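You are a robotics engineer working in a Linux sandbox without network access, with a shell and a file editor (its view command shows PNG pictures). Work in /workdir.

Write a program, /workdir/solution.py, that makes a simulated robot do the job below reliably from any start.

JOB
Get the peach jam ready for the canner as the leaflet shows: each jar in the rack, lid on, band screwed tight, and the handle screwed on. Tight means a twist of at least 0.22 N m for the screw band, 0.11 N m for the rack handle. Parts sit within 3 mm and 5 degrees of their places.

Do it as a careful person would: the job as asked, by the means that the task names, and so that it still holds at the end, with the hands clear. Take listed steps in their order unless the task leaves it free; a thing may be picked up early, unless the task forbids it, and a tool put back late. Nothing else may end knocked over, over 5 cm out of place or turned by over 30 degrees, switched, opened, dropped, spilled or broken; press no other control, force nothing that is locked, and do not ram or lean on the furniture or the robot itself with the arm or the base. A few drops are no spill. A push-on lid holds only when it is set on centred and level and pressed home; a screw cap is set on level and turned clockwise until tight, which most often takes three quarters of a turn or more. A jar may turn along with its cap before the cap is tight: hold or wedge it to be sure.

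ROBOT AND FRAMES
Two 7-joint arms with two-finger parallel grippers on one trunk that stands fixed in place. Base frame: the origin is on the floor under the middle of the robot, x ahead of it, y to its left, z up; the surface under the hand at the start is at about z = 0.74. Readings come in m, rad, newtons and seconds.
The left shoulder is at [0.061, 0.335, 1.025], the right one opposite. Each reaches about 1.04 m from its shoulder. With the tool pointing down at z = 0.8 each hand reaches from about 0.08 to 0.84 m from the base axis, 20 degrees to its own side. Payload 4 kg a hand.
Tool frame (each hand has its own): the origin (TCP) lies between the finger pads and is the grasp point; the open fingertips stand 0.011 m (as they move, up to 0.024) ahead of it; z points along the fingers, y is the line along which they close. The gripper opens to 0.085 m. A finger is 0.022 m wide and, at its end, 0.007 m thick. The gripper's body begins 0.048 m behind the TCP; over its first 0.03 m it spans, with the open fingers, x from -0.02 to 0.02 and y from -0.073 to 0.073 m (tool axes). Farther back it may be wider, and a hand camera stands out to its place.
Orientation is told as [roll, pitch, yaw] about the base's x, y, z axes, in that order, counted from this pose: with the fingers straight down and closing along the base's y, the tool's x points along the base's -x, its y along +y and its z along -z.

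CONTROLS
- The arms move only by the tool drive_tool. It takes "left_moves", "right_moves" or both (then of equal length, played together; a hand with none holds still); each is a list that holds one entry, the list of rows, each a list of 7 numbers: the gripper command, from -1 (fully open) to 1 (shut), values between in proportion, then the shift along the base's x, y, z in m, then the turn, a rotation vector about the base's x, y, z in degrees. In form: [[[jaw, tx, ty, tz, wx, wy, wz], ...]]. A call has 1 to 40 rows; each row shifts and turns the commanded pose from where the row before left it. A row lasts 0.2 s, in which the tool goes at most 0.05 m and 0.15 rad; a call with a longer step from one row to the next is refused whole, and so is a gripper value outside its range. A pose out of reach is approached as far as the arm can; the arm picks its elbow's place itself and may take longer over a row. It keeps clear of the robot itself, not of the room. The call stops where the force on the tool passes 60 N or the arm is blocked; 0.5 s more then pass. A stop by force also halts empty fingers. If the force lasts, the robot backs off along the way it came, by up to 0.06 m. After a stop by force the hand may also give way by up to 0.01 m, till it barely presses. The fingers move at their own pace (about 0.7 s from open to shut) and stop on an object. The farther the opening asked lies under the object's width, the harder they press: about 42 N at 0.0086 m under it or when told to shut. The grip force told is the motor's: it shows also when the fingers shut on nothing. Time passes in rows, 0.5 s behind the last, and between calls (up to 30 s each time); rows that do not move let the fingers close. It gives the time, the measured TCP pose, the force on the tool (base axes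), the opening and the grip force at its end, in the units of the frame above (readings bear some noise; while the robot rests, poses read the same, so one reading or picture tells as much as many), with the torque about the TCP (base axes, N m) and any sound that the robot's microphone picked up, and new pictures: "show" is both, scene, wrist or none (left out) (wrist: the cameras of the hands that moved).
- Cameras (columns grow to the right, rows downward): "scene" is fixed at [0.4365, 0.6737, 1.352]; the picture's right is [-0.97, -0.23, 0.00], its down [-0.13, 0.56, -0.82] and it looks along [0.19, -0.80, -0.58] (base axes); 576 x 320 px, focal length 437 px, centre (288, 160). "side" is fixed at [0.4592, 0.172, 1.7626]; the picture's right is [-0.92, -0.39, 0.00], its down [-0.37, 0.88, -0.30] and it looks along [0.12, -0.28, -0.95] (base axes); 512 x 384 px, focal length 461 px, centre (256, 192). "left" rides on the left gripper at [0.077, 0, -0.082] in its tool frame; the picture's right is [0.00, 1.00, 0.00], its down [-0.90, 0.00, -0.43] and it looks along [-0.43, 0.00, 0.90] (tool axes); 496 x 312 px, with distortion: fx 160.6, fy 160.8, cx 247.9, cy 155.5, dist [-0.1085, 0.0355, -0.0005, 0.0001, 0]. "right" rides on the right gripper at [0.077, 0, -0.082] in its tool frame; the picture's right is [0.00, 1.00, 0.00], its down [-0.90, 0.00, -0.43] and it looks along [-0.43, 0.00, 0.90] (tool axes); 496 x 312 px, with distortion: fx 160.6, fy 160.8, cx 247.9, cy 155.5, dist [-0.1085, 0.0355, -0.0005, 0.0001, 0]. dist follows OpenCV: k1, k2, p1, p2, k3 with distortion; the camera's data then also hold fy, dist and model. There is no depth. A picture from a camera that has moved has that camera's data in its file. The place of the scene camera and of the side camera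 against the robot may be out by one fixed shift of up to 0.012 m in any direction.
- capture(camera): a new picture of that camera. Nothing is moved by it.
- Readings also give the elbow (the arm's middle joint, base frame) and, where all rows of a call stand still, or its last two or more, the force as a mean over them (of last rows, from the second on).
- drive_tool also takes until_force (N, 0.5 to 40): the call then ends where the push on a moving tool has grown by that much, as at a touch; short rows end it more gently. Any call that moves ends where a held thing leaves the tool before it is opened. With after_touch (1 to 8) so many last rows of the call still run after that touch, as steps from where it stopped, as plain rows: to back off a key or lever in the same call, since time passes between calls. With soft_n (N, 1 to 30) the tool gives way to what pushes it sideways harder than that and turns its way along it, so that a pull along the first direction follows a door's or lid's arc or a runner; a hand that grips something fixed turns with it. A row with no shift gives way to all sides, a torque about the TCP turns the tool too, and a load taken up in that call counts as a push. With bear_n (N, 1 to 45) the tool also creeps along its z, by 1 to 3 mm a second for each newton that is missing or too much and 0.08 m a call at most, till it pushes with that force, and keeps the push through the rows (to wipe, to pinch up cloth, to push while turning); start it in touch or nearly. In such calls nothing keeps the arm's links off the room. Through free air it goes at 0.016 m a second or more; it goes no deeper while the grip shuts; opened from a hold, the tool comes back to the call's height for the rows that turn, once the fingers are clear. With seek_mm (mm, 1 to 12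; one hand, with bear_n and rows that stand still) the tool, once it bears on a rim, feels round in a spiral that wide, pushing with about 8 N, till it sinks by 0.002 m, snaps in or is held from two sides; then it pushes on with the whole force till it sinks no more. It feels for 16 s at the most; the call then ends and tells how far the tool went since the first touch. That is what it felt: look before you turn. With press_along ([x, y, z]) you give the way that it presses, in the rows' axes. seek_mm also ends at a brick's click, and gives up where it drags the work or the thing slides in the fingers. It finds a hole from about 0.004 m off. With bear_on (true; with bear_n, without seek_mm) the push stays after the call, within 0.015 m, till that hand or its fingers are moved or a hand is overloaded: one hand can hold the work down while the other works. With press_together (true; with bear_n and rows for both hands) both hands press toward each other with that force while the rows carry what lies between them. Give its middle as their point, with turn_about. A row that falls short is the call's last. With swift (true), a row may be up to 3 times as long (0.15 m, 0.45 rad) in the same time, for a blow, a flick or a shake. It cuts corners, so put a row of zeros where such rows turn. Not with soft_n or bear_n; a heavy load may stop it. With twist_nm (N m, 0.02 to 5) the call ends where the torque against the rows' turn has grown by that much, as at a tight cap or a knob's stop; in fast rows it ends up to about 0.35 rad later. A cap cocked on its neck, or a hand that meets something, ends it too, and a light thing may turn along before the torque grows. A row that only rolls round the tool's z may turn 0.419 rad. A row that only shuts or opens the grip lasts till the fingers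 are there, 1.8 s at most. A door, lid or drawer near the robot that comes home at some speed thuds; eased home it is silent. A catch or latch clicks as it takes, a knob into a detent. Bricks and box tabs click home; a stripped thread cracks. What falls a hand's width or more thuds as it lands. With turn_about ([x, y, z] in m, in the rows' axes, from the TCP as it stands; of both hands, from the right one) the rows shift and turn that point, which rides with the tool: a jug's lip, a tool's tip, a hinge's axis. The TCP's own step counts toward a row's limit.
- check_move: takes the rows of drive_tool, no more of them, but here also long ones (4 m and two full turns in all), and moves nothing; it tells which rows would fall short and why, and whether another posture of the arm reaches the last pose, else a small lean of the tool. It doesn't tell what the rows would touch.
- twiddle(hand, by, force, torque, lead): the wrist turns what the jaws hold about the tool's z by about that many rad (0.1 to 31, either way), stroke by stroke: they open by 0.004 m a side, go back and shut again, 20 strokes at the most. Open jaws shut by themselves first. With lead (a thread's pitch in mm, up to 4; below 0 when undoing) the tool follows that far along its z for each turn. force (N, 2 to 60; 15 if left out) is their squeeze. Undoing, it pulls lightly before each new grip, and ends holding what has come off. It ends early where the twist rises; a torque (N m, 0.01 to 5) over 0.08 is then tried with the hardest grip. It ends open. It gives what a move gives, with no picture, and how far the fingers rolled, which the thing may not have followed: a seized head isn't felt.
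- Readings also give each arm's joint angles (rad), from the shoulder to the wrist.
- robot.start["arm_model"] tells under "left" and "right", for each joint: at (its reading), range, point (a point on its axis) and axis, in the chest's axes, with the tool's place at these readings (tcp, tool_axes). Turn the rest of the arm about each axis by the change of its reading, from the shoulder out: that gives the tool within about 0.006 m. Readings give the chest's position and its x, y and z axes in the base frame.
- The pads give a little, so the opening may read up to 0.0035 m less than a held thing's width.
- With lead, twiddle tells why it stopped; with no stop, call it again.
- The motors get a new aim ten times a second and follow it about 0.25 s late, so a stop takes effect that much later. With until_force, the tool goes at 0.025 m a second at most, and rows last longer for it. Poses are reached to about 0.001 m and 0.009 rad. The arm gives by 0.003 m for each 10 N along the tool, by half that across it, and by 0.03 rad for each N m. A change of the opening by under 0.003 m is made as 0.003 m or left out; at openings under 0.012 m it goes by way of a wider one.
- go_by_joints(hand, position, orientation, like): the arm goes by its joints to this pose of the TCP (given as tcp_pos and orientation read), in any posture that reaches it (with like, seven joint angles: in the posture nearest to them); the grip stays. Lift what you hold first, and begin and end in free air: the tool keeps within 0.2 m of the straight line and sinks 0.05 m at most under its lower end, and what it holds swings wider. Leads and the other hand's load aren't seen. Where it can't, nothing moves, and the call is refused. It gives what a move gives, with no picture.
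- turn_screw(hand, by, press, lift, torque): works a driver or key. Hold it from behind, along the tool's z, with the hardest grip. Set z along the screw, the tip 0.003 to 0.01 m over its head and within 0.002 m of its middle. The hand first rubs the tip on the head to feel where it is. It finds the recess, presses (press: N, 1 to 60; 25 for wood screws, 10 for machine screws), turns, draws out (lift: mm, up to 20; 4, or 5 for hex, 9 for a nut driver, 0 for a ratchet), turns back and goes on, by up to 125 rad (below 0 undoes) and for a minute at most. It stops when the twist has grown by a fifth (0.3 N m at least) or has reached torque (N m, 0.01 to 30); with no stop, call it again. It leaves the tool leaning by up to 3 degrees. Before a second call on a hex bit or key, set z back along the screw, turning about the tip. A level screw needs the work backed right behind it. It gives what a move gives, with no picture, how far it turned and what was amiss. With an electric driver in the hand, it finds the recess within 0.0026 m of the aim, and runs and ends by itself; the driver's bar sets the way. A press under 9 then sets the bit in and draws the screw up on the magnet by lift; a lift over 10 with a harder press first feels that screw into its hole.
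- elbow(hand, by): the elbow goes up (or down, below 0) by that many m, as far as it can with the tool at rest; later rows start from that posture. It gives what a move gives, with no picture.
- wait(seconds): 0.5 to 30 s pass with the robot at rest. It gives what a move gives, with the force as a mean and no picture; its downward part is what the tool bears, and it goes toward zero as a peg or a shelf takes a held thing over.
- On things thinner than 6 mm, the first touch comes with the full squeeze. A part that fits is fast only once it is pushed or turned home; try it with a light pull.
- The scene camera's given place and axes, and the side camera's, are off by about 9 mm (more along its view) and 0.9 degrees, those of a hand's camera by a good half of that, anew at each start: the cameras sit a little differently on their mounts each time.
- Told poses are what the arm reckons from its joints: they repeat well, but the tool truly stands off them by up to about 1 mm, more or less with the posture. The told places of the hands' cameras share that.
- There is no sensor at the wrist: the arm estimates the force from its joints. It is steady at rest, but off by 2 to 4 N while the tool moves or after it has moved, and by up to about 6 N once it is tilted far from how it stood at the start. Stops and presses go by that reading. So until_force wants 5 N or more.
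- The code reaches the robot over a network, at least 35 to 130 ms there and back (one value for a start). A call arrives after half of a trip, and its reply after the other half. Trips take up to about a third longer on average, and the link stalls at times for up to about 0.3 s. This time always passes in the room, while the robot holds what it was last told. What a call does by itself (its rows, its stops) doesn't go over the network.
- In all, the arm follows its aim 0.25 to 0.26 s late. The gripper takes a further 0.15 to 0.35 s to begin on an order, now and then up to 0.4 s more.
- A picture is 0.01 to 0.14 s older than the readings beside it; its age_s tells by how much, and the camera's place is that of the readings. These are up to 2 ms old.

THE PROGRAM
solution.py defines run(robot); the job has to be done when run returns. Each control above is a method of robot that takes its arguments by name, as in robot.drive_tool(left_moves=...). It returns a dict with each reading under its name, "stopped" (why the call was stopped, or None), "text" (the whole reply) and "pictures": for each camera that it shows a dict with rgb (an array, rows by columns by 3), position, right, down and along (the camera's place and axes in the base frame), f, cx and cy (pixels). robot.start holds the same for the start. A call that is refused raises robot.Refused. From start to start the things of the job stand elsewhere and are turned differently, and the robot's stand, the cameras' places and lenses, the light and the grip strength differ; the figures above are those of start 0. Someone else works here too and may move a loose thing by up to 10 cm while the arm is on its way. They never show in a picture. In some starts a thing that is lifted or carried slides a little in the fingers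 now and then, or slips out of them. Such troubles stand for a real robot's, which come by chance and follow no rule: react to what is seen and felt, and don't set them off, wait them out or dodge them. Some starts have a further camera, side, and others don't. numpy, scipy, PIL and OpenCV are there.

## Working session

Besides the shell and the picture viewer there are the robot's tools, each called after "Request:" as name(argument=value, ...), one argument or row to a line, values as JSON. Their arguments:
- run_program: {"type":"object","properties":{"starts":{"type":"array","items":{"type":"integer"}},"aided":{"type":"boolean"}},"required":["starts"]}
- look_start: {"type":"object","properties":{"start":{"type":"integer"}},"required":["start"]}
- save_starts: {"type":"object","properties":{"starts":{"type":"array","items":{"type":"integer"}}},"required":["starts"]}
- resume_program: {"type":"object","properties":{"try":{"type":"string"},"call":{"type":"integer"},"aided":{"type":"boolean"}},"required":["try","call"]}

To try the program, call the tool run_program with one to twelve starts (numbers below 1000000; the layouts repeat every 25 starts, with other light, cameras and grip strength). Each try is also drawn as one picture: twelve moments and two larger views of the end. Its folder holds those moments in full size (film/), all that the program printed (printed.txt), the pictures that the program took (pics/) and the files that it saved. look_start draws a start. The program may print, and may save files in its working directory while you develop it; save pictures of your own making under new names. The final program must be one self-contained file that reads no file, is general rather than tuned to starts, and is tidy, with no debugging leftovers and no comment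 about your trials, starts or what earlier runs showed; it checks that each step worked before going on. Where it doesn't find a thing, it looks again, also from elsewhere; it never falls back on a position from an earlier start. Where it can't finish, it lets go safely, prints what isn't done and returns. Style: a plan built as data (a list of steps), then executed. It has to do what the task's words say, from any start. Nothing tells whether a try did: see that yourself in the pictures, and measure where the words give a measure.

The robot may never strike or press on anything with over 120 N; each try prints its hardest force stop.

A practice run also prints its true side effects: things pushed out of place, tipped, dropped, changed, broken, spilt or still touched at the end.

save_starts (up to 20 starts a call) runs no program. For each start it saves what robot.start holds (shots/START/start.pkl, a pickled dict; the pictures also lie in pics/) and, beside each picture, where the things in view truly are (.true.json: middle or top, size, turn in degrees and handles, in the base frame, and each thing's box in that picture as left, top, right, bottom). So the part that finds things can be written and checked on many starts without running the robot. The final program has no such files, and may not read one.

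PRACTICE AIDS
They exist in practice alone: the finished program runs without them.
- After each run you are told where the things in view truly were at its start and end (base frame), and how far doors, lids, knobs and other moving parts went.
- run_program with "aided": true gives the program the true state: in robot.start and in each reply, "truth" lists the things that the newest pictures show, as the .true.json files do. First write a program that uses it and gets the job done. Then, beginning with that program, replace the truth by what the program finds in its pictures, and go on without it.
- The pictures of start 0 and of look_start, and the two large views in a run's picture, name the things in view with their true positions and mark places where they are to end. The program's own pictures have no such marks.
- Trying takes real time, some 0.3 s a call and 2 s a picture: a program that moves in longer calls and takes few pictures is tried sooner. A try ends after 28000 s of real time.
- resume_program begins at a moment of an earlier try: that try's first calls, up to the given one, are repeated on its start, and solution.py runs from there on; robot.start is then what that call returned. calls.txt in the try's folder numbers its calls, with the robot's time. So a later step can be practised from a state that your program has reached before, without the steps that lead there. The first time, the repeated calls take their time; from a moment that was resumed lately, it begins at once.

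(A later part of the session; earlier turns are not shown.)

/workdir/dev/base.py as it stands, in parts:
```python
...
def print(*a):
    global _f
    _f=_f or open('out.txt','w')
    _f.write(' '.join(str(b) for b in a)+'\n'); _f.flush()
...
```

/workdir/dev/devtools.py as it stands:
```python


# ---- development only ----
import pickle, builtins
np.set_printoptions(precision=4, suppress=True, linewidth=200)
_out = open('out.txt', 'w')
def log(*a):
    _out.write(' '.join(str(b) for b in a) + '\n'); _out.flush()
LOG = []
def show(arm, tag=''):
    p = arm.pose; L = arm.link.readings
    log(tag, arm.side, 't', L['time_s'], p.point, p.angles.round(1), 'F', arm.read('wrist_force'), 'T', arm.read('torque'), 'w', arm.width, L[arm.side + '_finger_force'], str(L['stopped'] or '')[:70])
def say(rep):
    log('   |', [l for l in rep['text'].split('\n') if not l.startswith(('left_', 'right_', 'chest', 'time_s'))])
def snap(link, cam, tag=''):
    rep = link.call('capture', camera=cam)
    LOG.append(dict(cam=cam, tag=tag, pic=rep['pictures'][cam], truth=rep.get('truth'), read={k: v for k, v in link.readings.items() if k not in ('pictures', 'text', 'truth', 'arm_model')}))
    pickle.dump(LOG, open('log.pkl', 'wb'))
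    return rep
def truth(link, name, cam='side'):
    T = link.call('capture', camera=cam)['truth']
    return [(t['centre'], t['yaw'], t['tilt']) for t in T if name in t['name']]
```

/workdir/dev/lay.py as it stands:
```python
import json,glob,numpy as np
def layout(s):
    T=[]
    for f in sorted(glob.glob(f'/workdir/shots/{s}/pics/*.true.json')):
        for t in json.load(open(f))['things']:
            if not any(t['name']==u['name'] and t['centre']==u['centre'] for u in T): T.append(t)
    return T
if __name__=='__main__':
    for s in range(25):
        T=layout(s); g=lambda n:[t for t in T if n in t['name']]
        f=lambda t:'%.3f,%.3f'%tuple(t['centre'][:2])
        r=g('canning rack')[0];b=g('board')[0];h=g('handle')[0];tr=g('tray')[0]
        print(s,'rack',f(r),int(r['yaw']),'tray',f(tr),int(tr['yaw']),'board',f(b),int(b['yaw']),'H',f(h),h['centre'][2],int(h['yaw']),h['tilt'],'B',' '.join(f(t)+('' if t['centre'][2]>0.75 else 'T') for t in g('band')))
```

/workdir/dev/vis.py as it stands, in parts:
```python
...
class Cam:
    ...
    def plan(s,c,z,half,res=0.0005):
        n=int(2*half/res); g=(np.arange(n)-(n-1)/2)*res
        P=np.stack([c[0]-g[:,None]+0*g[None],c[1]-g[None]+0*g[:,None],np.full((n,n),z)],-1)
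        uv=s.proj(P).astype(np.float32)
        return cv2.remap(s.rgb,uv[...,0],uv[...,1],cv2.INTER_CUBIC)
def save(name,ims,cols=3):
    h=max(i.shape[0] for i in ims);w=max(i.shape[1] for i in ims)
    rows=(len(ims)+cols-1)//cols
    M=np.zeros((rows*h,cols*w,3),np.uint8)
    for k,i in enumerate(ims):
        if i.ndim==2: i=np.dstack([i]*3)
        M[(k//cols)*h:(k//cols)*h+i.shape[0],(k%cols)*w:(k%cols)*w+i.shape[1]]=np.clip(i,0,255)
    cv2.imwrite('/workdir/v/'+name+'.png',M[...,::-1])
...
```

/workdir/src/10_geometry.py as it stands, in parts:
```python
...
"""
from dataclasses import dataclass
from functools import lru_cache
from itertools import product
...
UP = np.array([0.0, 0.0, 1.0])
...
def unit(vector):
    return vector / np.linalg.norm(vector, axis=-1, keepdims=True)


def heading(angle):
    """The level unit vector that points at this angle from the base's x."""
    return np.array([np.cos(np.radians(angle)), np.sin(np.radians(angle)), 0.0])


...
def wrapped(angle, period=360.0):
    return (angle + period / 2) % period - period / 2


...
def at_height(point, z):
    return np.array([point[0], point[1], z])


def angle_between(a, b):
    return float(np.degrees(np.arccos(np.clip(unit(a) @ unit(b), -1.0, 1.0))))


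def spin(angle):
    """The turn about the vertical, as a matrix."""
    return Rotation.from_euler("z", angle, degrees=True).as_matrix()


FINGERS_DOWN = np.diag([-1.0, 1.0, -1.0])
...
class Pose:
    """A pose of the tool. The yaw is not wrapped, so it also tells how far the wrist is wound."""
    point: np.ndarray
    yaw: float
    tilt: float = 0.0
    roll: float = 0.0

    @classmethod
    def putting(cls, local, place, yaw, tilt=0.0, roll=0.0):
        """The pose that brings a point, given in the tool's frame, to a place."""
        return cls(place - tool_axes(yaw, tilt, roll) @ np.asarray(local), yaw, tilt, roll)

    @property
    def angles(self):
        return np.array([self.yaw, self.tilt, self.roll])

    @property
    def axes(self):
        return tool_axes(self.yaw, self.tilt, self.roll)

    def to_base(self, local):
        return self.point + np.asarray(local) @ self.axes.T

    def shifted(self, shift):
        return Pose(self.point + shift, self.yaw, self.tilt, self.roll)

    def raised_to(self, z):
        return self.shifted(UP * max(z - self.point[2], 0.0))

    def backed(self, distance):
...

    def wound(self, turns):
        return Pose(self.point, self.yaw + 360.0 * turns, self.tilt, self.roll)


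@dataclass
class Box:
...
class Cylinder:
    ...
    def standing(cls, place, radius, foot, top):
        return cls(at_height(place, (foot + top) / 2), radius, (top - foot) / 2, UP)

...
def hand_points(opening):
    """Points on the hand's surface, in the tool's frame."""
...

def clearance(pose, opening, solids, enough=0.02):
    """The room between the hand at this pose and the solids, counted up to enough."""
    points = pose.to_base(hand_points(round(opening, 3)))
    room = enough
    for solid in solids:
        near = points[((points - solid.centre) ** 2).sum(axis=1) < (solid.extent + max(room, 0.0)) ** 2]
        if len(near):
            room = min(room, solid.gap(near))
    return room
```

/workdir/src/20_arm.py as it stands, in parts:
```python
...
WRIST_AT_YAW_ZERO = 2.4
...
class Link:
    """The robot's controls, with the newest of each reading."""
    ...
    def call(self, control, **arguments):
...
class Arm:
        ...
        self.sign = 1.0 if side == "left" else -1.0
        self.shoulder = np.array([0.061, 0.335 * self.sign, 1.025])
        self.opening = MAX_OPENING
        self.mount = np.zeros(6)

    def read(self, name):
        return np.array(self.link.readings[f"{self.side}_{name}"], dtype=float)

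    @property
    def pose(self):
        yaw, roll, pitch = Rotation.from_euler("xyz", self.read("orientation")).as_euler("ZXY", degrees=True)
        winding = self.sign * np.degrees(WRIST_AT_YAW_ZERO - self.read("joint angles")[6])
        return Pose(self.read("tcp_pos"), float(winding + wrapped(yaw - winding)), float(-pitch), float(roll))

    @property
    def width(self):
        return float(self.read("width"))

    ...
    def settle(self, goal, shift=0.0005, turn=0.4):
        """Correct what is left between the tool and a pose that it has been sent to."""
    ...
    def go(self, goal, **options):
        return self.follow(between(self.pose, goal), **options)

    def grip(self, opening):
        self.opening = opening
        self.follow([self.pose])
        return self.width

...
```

```bash
cd /workdir; cat runs/018_start3/out.txt
```

```text
 left t 398.7 [0.5942 0.1169 0.8824] [-11.8   0.2  -1.4] F [-0.1  0.8  1.1] T [ 0.24 -0.19 -0.36] w 0.0473 0.1 
[-0.005  0.901 -0.787  1.243  0.607  1.225  2.571]
grip left t 406.6 [0.5943 0.1164 0.8829] [167.8   0.2   0.2] F [2.6 0.1 0.5] T [ 0.33  0.12 -0.11] w 0.0317 42.1 
165.6 -0.14 [2.6 0.2 0.7] 0.0317  []
163.0 -0.06 [1.9 1.6 0.6] 0.0317 [-97.0, -119.0] []
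160.5 -0.21 [3.  1.1 0.7] 0.0317  []
157.9 -0.1 [3.6 0.6 0. ] 0.0317 [-97.0, -125.0] []
155.5 -0.19 [ 2.5 -0.6 -1.5] 0.0317  []
152.9 -0.19 [-1.2  1.2 -2.3] 0.0317 [-97.0, -130.0] []
150.4 -0.22 [ 0.3 -0.3 -2.7] 0.0317  []
148.2 -0.22 [ 0.3 -1.4 -2.9] 0.0317 [-97.0, -134.0] []
145.5 -0.08 [ 2.9 -2.4 -3.5] 0.0317  []
143.0 -0.11 [ 1.4 -2.  -3.2] 0.0317 [-97.0, -140.0] []
140.6 -0.13 [ 0.9 -1.6 -3.8] 0.0317  []
138.2 -0.11 [ 0.9 -1.9 -2.7] 0.0317 [-97.0, -144.0] []
135.8 -0.17 [ 0.9 -0.8 -5.4] 0.0317  []
133.2 -0.18 [ 0.2 -1.3 -6.4] 0.0317 [-100.0, -149.0] []
130.7 -0.22 [ 1.6  0.8 -6.4] 0.0317  []
128.1 0.01 [ 1.8  0.7 -6.2] 0.0317 [-105.0, -154.0] []
125.5 -0.05 [ 1.   0.5 -8.9] 0.0317  []
123.0 -0.01 [ 1.5  0.3 -7.8] 0.0317 [-110.0, -160.0] []
120.7 -0.16 [ 0.6  0.6 -8.1] 0.0317  []
118.0 -0.02 [ 0.9  0.2 -8.3] 0.0317 [-115.0, -165.0] []
115.5 -0.13 [ 0.6  0.1 -7.9] 0.0317  []
112.8 -0.11 [ 0.   0.2 -8.4] 0.0317 [-120.0, -170.0] []
110.5 -0.2 [ 0.6 -0.5 -8.7] 0.0317  []
108.0 -0.18 [ 0.7 -0.5 -9.1] 0.0317 [-125.0, -175.0] []
105.3 0.08 [ 0.6 -0.6 -9.4] 0.0317  []
103.0 -0.2 [-0.3 -0.9 -9.1] 0.0317 [-130.0, -180.0] []
100.3 -0.1 [ 2.  -0.9 -7.3] 0.0317  []
98.1 -0.34 [ 0.8 -1.2 -8.8] 0.0317 [-135.0, 176.0] []
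95.7 -0.12 [-0.5 -1.5 -8.7] 0.0317  []
93.0 -0.25 [ 0.  -0.4 -8. ] 0.0317 [-140.0, 170.0] []
```

```bash
cd /workdir; cat > dev/h4.py <<'E'
def run(robot):
    link=Link(robot); R=Arm(link,'right'); L=Arm(link,'left'); L.opening=0.047
    p=L.pose; g=Pose(np.array([0.594,0.116,0.883]),p.yaw+180,0)
    L.go(g); L.settle(g); L.grip(0); show(L,'grip')
    def st(): 
        T=link.call('capture',camera='left')['truth']
        return [t['yaw'] for t in T if 'handle' in t['name'] or 'canning rack' in t['name']]
    for f,n in((2,14),(9,6),(18,9)):
      for i in range(n):
        rep=link.call('drive_tool',left_moves=[[[1,0,0,0,0,0,-2]]*2+[[1,0,0,0,0,0,0]]*4],bear_n=f)
        s=st()
        log(f,'%.1f'%L.pose.yaw,L.read('torque')[2],L.read('wrist_force'),L.pose.point[2],s,wrapped(s[1]-s[0]),[l for l in rep['text'].split('\n') if 'sound' in l or 'crack' in l])
E
cat src/10_geometry.py src/20_arm.py dev/devtools.py dev/h4.py > solution.py
```

```text
(no output)
```

Request:
resume_program(
  try="016_start3",
  call=254,
  aided=true,
)

```text
start 3: the program ran to its end; ended at 463 s after 61 calls; force stops 0; side effects: cr handle is still touched; picture: runs/019_start3/film.png
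truly, at the start (base frame, m): small canning rack middle [0.593, 0.116, 0.757], turned -97.0 degrees; little peach jam jar middle [0.6, 0.395, 0.775], turned -90.0 degrees; flat canning lid middle [0.487, -0.072, 0.763], turned -90.0 degrees; little peach jam jar middle [0.6, 0.305, 0.775], turned -90.0 degrees; flat canning lid middle [0.487, -0.15, 0.763], turned -90.0 degrees; little peach jam jar middle [0.51, 0.395, 0.775], turned -90.0 degrees; flat canning lid middle [0.565, -0.072, 0.763], turned -90.0 degrees; little peach jam jar middle [0.51, 0.305, 0.775], turned -90.0 degrees; flat canning lid middle [0.565, -0.15, 0.763], turned -90.0 degrees; screw band middle [0.397, -0.208, 0.747], turned 10.0 degrees; screw band middle [0.581, -0.242, 0.755], turned -101.0 degrees; screw band middle [0.643, -0.072, 0.755], turned -90.0 degrees; screw band middle [0.643, -0.15, 0.755], turned -90.0 degrees; rack handle middle [0.723, -0.236, 0.753], turned -30.0 degrees; blue enamel jar tray middle [0.555, 0.35, 0.745], turned -90.0 degrees; lid drying board middle [0.565, -0.15, 0.753], turned -90.0 degrees
truly, at the end (base frame, m): small canning rack middle [0.595, 0.115, 0.757], turned -112.0 degrees; little peach jam jar middle [0.618, 0.06, 0.78], turned 158.0 degrees; flat canning lid middle [0.487, -0.072, 0.763], turned -90.0 degrees; little peach jam jar middle [0.65, 0.139, 0.78], turned -113.0 degrees; flat canning lid middle [0.486, -0.151, 0.763], turned -90.0 degrees; little peach jam jar middle [0.571, 0.17, 0.78], turned 158.0 degrees; flat canning lid middle [0.571, 0.17, 0.811], turned -130.0 degrees; little peach jam jar middle [0.54, 0.092, 0.78], turned -112.0 degrees; flat canning lid middle [0.54, 0.093, 0.811], turned -130.0 degrees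; screw band middle [0.397, -0.208, 0.747], turned 10.0 degrees; screw band middle [0.581, -0.242, 0.755], turned -101.0 degrees; screw band middle [0.643, -0.072, 0.755], turned -90.0 degrees; screw band middle [0.643, -0.15, 0.755], turned -90.0 degrees; rack handle middle [0.595, 0.115, 0.818], turned -178.0 degrees; canning leaflet middle [0.862, 0.111, 0.873], turned -87.0 degrees; blue enamel jar tray middle [0.555, 0.35, 0.745], turned -90.0 degrees
```

```bash
cd /workdir; cat runs/019_start3/out.txt
```

```text
grip left t 406.6 [0.5943 0.1164 0.8829] [167.8   0.2   0.2] F [2.6 0.1 0.5] T [ 0.33  0.12 -0.11] w 0.0317 42.1 
2 164.3 -0.14 [1.9 1.3 1.5] 0.8828 [-97.0, -118.0] -21.0 []
2 160.1 -0.15 [0.5 1.4 2. ] 0.8828 [-97.0, -122.0] -25.0 []
2 155.8 0.19 [0.7 1.2 2.4] 0.8828 [-97.0, -126.0] -29.0 []
2 152.2 -0.07 [1.4 0.7 2.7] 0.8828 [-97.0, -130.0] -33.0 []
2 147.9 -0.19 [0.8 0.  1.3] 0.8827 [-97.0, -134.0] -37.0 []
2 143.9 0.0 [0.1 0.6 0.9] 0.8827 [-97.0, -138.0] -41.0 []
2 140.1 -0.19 [0.8 0.3 1. ] 0.8827 [-97.0, -142.0] -45.0 []
2 136.1 0.16 [-0.2  1.   1.8] 0.8826 [-97.0, -147.0] -50.0 []
2 132.3 0.12 [0.6 0.  2.4] 0.8826 [-97.0, -151.0] -54.0 []
2 128.4 0.02 [ 1.5 -0.2  0.4] 0.8826 [-97.0, -155.0] -58.0 []
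2 124.3 0.08 [ 1.1 -0.2  0.9] 0.8826 [-97.0, -159.0] -62.0 []
2 120.6 0.15 [ 0.8 -0.1  2.7] 0.8825 [-97.0, -163.0] -66.0 []
2 116.8 0.2 [ 0.9 -0.8  1.4] 0.8825 [-101.0, -166.0] -65.0 []
2 112.8 0.33 [ 1.6 -0.3  2.3] 0.8824 [-105.0, -170.0] -65.0 []
9 109.1 0.26 [-1.4  0.9 10.3] 0.8825 [-106.0, -172.0] -66.0 []
9 104.8 0.47 [-0.3 -0.1  8.9] 0.8822 [-107.0, -173.0] -66.0 []
9 101.2 0.52 [ 0.7 -1.3  8.6] 0.882 [-109.0, -175.0] -66.0 []
9 97.0 0.53 [ 0.8 -0.7 10.1] 0.8815 [-111.0, -177.0] -66.0 []
9 92.9 0.26 [ 0.1 -0.7  9.3] 0.8812 [-112.0, -177.0] -65.0 []
9 88.8 0.25 [0.1 0.  8.8] 0.881 [-112.0, -177.0] -65.0 []
18 84.9 0.36 [-1.1  0.8 17. ] 0.8806 [-112.0, -177.0] -65.0 []
18 81.2 0.43 [-0.8 -0.3 17.2] 0.8803 [-112.0, -177.0] -65.0 []
18 76.8 0.47 [-2.6  0.4 18.6] 0.8798 [-112.0, -177.0] -65.0 []
18 72.7 0.28 [-1.5  0.7 17.9] 0.8789 [-112.0, -178.0] -66.0 []
18 69.1 0.49 [-1.5  1.2 17.6] 0.8784 [-112.0, -178.0] -66.0 []
18 64.7 0.51 [-2.  -0.2 17.7] 0.878 [-112.0, -178.0] -66.0 []
18 61.1 0.53 [-0.6  0.  17.3] 0.8776 [-112.0, -178.0] -66.0 []
18 56.6 0.35 [-0.4 -0.5 18. ] 0.8768 [-112.0, -178.0] -66.0 []
18 52.7 0.31 [-0.5  0.5 18.4] 0.8763 [-112.0, -178.0] -66.0 []
```

```bash
cd /workdir/dev; python3 - <<'E'
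from vis import *
from lay import layout
import glob
for s in range(25):
    T=layout(s); r=[t for t in T if 'canning rack' in t['name']][0]
    o=[t for t in T if 'leaflet' in t['name']]
    if o: print(s,r['centre'][:2],o[0]['centre'],o[0]['size'],o[0]['yaw'])
print({t['name'] for s in range(25) for t in layout(s)})
for r in('004','005','014'):
  for l in pickle.load(open(f'../runs/{r}_start3/log.pkl','rb')):
    o=[t for t in l['truth'] if 'leaflet' in t['name']]
    if o: print(o[0]); break
ims=[]
for s in (13,21,4,7,22,20,2,17):
    S=pickle.load(open(f'../shots/{s}/start.pkl','rb')); r=[t for t in layout(s) if 'canning rack' in t['name']][0]
    ims.append(Cam(S['pictures']['side']).plan([r['centre'][0]+0.06,r['centre'][1]-0.12],0.742,0.3,0.0015))
save('a',ims,4)
E
```

```text
{'small canning rack', 'rack handle', 'flat canning lid', 'blue enamel jar tray', 'little peach jam jar', 'screw band', 'lid drying board'}
{'name': 'canning leaflet', 'centre': [0.862, 0.111, 0.873], 'size': [0.42, 0.193, 0.265], 'yaw': -87.0, 'tilt': 0, 'foot_top_z': [0.74, 1.005]}
{'name': 'canning leaflet', 'centre': [0.862, 0.111, 0.873], 'size': [0.42, 0.193, 0.265], 'yaw': -87.0, 'tilt': 0, 'foot_top_z': [0.74, 1.005]}
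{'name': 'canning leaflet', 'centre': [0.862, 0.111, 0.873], 'size': [0.42, 0.193, 0.265], 'yaw': -87.0, 'tilt': 0, 'foot_top_z': [0.74, 1.005]}
```

View /workdir/v/a.png

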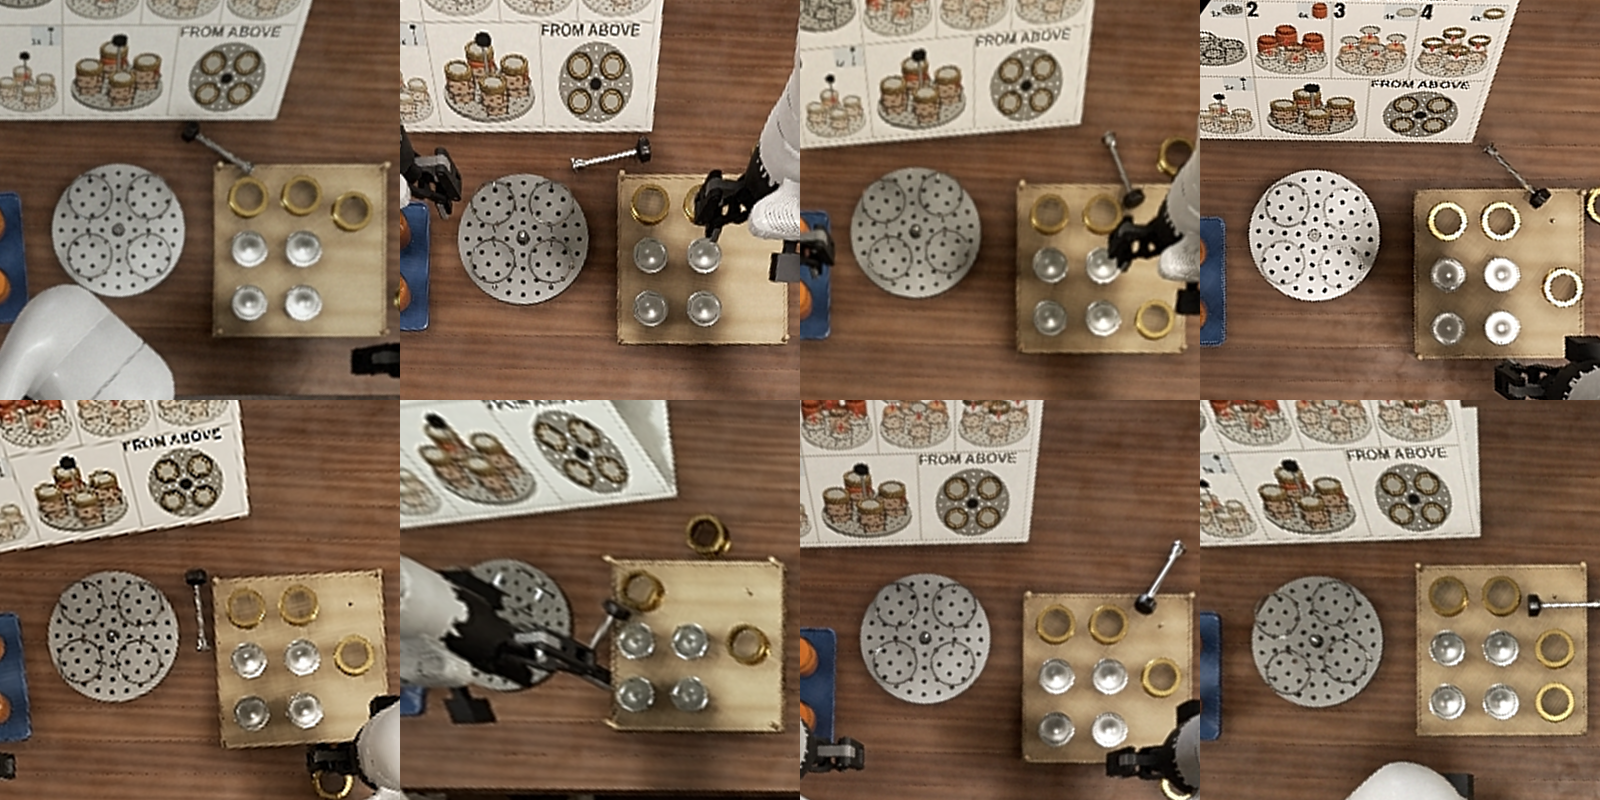

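```bash
cd /workdir; python3 - <<'E'
s=open('src/10_geometry.py').read()
s=s.replace('''    @property
    def angles(self):''','''    @classmethod
    def from_axes(cls, point, axes, near_yaw):
        """The pose with these axes whose yaw lies nearest to near_yaw."""
        yaw, roll, pitch = Rotation.from_matrix(axes @ FINGERS_DOWN).as_euler("ZXY", degrees=True).tolist()
        return cls(point, float(near_yaw + wrapped(yaw - near_yaw)), -pitch, roll)

    @property
    def angles(self):''')
s=s.replace('''    def raised_to(self, z):
        return self.shifted(UP * max(z - self.point[2], 0.0))
''','''    def raised(self, height):
        return self.shifted(UP * height)

    def raised_to(self, z):
        return self.raised(max(z - self.point[2], 0.0))
''')
s=s.replace('''
    def wound(self, turns):
        return Pose(self.point, self.yaw + 360.0 * turns, self.tilt, self.roll)
''','')
s=s.replace('''def clearance(pose, opening, solids, enough=0.02):
    """The room between the hand at this pose and the solids, counted up to enough."""
    points = pose.to_base(hand_points(round(opening, 3)))
    room = enough''','''def room_around(points, solids, enough):
    """The room between the points and the solids, counted up to enough."""
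    room = enough''')
s=s.rstrip()+'''


def clearance(pose, opening, solids, enough=0.01):
    """The room between the hand at this pose and the solids."""
    return room_around(pose.to_base(hand_points(round(opening, 3))), solids, enough)
'''
s=s.replace('''def spin(angle):''','''def across(axis):
    """Two unit vectors square to the axis and to each other."""
    first = unit(np.cross(axis, np.eye(3)[np.argmin(np.abs(axis))]))
    return first, np.cross(axis, first)


def spokes(axis, count):
    """Unit vectors spread evenly round the axis."""
    first, second = across(axis)
    angles = np.arange(count)[:, None] * 2.0 * np.pi / count
    return np.cos(angles) * first + np.sin(angles) * second


def spin(angle):''')
s=s.replace("from dataclasses import dataclass\n","from dataclasses import dataclass, field\n")
open('src/10_geometry.py','w').write(s)
s=open('src/20_arm.py').read()
a=s.index("        yaw, roll, pitch = Rotation"); b=s.index("    @property\n    def width")
s=s[:a]+'''        axes = Rotation.from_euler("xyz", self.read("orientation")).as_matrix() @ FINGERS_DOWN
        winding = self.sign * np.degrees(WRIST_AT_YAW_ZERO - self.read("joint angles")[6])
        return Pose.from_axes(self.read("tcp_pos"), axes, winding)

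'''+s[b:]
open('src/20_arm.py','w').write(s)
E
cat > src/15_things.py <<'E'


# ---------------------------------------------------------------------------
# The things on the table
# ---------------------------------------------------------------------------

TABLE = 0.74
TRAY_FLOOR = TABLE + 0.004
BOARD_FLOOR = TABLE + 0.008
PEG_TOP = TABLE + 0.021
RACK_FLOOR = TABLE + 0.009
RING_TOP = TABLE + 0.033
BOSS_TOP = TABLE + 0.021
STUD_TOP = TABLE + 0.033
JAR_TOP = RACK_FLOOR + 0.062


@dataclass(frozen=True)
class Kind:
    """A kind of part: a stack of cylinders, each as (radius, from, to) along the axis from its foot."""
    name: str
    profile: tuple
    width: float          # where the fingers take it
    grip_height: float    # of the fingertips over its foot
    squeeze: float        # how far under its width the jaws are sent
    seat: float           # the height of its foot when it has been set in its place

    @property
    def height(self):
        return self.profile[-1][2]

    @property
    def opening(self):
        return self.width + 0.014


JAR = Kind("jar", ((0.028, 0.0, 0.062),), 0.056, 0.03, 0.02, RACK_FLOOR)
LID = Kind("lid", ((0.0255, 0.0, 0.004),), 0.051, -0.002, 0.004, JAR_TOP - 0.002)
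BAND = Kind("band", ((0.0285, 0.0, 0.014),), 0.057, 0.002, 0.006, JAR_TOP - 0.004)
BOSS = Kind("boss", ((0.009, 0.0, 0.012),), 0.0175, 0.002, 0.01, RACK_FLOOR)
HANDLE = Kind("handle", ((0.01, 0.0, 0.003), (0.0065, 0.003, 0.017), (0.003, 0.017, 0.096), (0.016, 0.096, 0.114)),
              0.006, 0.075, 0.006, BOSS_TOP + 0.003)


@dataclass(eq=False)
class Part:
    kind: Kind
    foot: np.ndarray
    axis: np.ndarray = field(default_factory=UP.copy)

    def along(self, height):
        return self.foot + self.axis * height

    @property
    def top(self):
        return self.along(self.kind.height)

    @property
    def lean(self):
        return angle_between(self.axis, UP)

    def solids(self):
        return [Cylinder(self.along((low + high) / 2), radius, (high - low) / 2, self.axis)
                for radius, low, high in self.kind.profile]

    def points(self):
        """Points on the part's surface."""
        return np.vstack([self.along(height) + radius * spokes(self.axis, 16)
                          for radius, low, high in self.kind.profile
                          for height in np.linspace(low, high, 2 + int((high - low) / 0.012))])

    def in_tool(self, pose):
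        return Part(self.kind, (self.foot - pose.point) @ pose.axes, self.axis @ pose.axes)

    def in_base(self, pose):
        return Part(self.kind, pose.to_base(self.foot), pose.axes @ self.axis)

    def upright_at(self, place, yaw):
        """For a part given in the tool's frame: the tool's pose that stands it on a place."""
        tilt = np.degrees(np.arctan2(-self.axis[0], -self.axis[2]))
        return Pose.putting(self.foot, place, yaw, float(tilt), float(np.degrees(np.arcsin(self.axis[1]))))


@dataclass
class Rack:
    centre: np.ndarray
    yaw: float

    RADIUS = 0.096
    HOLE_RADIUS = 0.0036
    HOLE_CIRCLES = ((0.024, 8), (0.044, 12), (0.064, 20), (0.083, 24))

    def ring(self, slot):
        return self.centre + 0.0594 * heading(self.yaw + 45.0 + 90.0 * slot)

    def holes(self):
        return np.array([self.centre + radius * heading(self.yaw + 360.0 * k / count)
                         for radius, count in self.HOLE_CIRCLES for k in range(count)])

    def rings(self):
        return [Cylinder.standing(self.ring(slot), 0.0325, TABLE, RING_TOP) for slot in range(4)]

    def disc(self):
        return Cylinder.standing(self.centre, self.RADIUS, TABLE, RACK_FLOOR)


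@dataclass
class Board:
    centre: np.ndarray
    yaw: float

    HALF = 0.125
    PITCH = 0.078

    def covers(self, point):
        return bool(np.abs((point - self.centre) @ spin(self.yaw))[:2].max() < self.HALF)

    def floor(self):
        return Box(at_height(self.centre, TABLE), np.array([self.HALF, self.HALF, BOARD_FLOOR - TABLE]), spin(self.yaw))

    def solids(self):
        """The rim and the corner posts."""
        sides = [self.yaw + 90.0 * k for k in range(4)]
        rim = [Box(at_height(self.centre + 0.1225 * heading(side), TABLE), np.array([0.0025, self.HALF, 0.013]), spin(side))
               for side in sides]
        return rim + [Cylinder.standing(self.centre + 0.1715 * heading(side + 45.0), 0.0045, TABLE, TABLE + 0.026)
                      for side in sides]


def leaflet_solid(middle, facing):
    """The leaflet, leaning back from the middle of its lower edge."""
    axes = spin(facing) @ Rotation.from_euler("y", 32.0, degrees=True).as_matrix()
    half = np.array([0.03, 0.215, 0.165])
    return Box(middle + axes @ (half * [1.0, 0.0, 1.0]), half, axes)


class Scene:
    """What is known of the table."""

    def __init__(self):
        self.rack = None
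        self.board = None
        self.leaflet = None
        self.pegs = []
        self.loose = []
        self.stacks = [[] for _ in range(4)]
        self.handle = None

    def parts(self, kind):
        return [part for part in self.loose if part.kind is kind]

    def floors(self):
        table = Box(np.array([0.7, 0.0, TABLE - 0.1]), np.array([0.5, 1.0, 0.1]), np.eye(3))
        return [table] + ([self.rack.disc()] if self.rack else []) + ([self.board.floor()] if self.board else [])

    def solids(self, but=()):
        parts = self.loose + [part for stack in self.stacks for part in stack] + [self.handle]
        solids = [solid for part in parts if part and part not in but for solid in part.solids()] + self.pegs
        solids += self.rack.rings() if self.rack else []
        solids += self.board.solids() if self.board else []
        return solids + ([self.leaflet] if self.leaflet else [])

    def move_rack(self, rack):
        """Take note of where the rack is now; what stands in it goes along."""
        for part in [part for stack in self.stacks for part in stack] + ([self.handle] if self.handle else []):
            offset = spin(rack.yaw - self.rack.yaw) @ (part.foot - self.rack.centre)
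            part.foot = at_height(rack.centre + offset, part.foot[2])
        self.rack = rack
E
cat src/20_arm.py | sed -n 30,130p
```

```text
            reply = getattr(self.robot, control)(**arguments)
        except self.robot.Refused as refusal:
            raise Trouble(f"{control} was refused: {refusal}") from refusal
        self.readings.update(reply)
        return reply


class Arm:
    def __init__(self, link, side):
        self.link, self.side = link, side
        self.sign = 1.0 if side == "left" else -1.0
        self.shoulder = np.array([0.061, 0.335 * self.sign, 1.025])
        self.opening = MAX_OPENING
        self.mount = np.zeros(6)

    def read(self, name):
        return np.array(self.link.readings[f"{self.side}_{name}"], dtype=float)

    @property
    def pose(self):
        axes = Rotation.from_euler("xyz", self.read("orientation")).as_matrix() @ FINGERS_DOWN
        winding = self.sign * np.degrees(WRIST_AT_YAW_ZERO - self.read("joint angles")[6])
        return Pose.from_axes(self.read("tcp_pos"), axes, winding)

    @property
    def width(self):
        return float(self.read("width"))

    def slack(self, pose):
        """How much farther the arm could stretch at this pose."""
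        return ARM_LENGTH - float(np.linalg.norm(pose.backed(WRIST_BEHIND).point - self.shoulder))

    def within_reach(self, pose):
        """The pose, drawn level toward the shoulder as far as the arm's length asks."""
        wrist = pose.backed(WRIST_BEHIND).point - self.shoulder
        excess = np.hypot(wrist[0], wrist[1]) - np.sqrt(max(ARM_LENGTH ** 2 - wrist[2] ** 2, 0.0))
        return pose.shifted(-max(excess, 0.0) * heading(bearing(wrist)))

    def rows(self, poses):
        """The rows of drive_tool that lead through the poses."""
        jaw = float(np.clip(1.0 - 2.0 * self.opening / MAX_OPENING, -1.0, 1.0))
        return [[jaw, *(b.point - a.point).tolist(),
                 *Rotation.from_matrix(b.axes @ a.axes.T).as_rotvec(degrees=True).tolist()]
                for a, b in zip([self.pose, *poses], poses)]

    def follow(self, poses, **options):
        """Lead the tool through the poses. Tells why it was stopped, if it was."""
        for first in range(0, len(poses), ROWS_PER_CALL):
            rows = self.rows(poses[first:first + ROWS_PER_CALL])
            reply = self.link.call("drive_tool", **{f"{self.side}_moves": [rows]}, **options)
            if reply["stopped"]:
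                return reply["stopped"]
        return None

    def off(self, goal):
        """How far the tool is from a pose, in metres and in degrees."""
        pose = self.pose
        return float(np.linalg.norm(pose.point - goal.point)), float(np.abs(pose.angles - goal.angles).max())

    def settle(self, goal, shift=0.0005, turn=0.4):
        """Correct what is left between the tool and a pose that it has been sent to."""
        for _ in range(2):
            distance, angle = self.off(goal)
            if distance < shift and angle < turn:
                return
            self.follow(between(self.pose, goal))
        distance, angle = self.off(goal)
        if distance > max(shift, 0.003) or angle > max(turn, 2.0):
            raise Trouble(f"the {self.side} hand does not get to its pose")

    def go(self, goal, **options):
        return self.follow(between(self.pose, goal), **options)

    def grip(self, opening):
        self.opening = opening
        self.follow([self.pose])
        return self.width

    def touch(self, goal, force=6.0, pace=0.003):
        """Move slowly toward a pose. Tells whether the tool met something on the way."""
        return self.follow(between(self.pose, goal, shift=pace), until_force=force) is not None
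```

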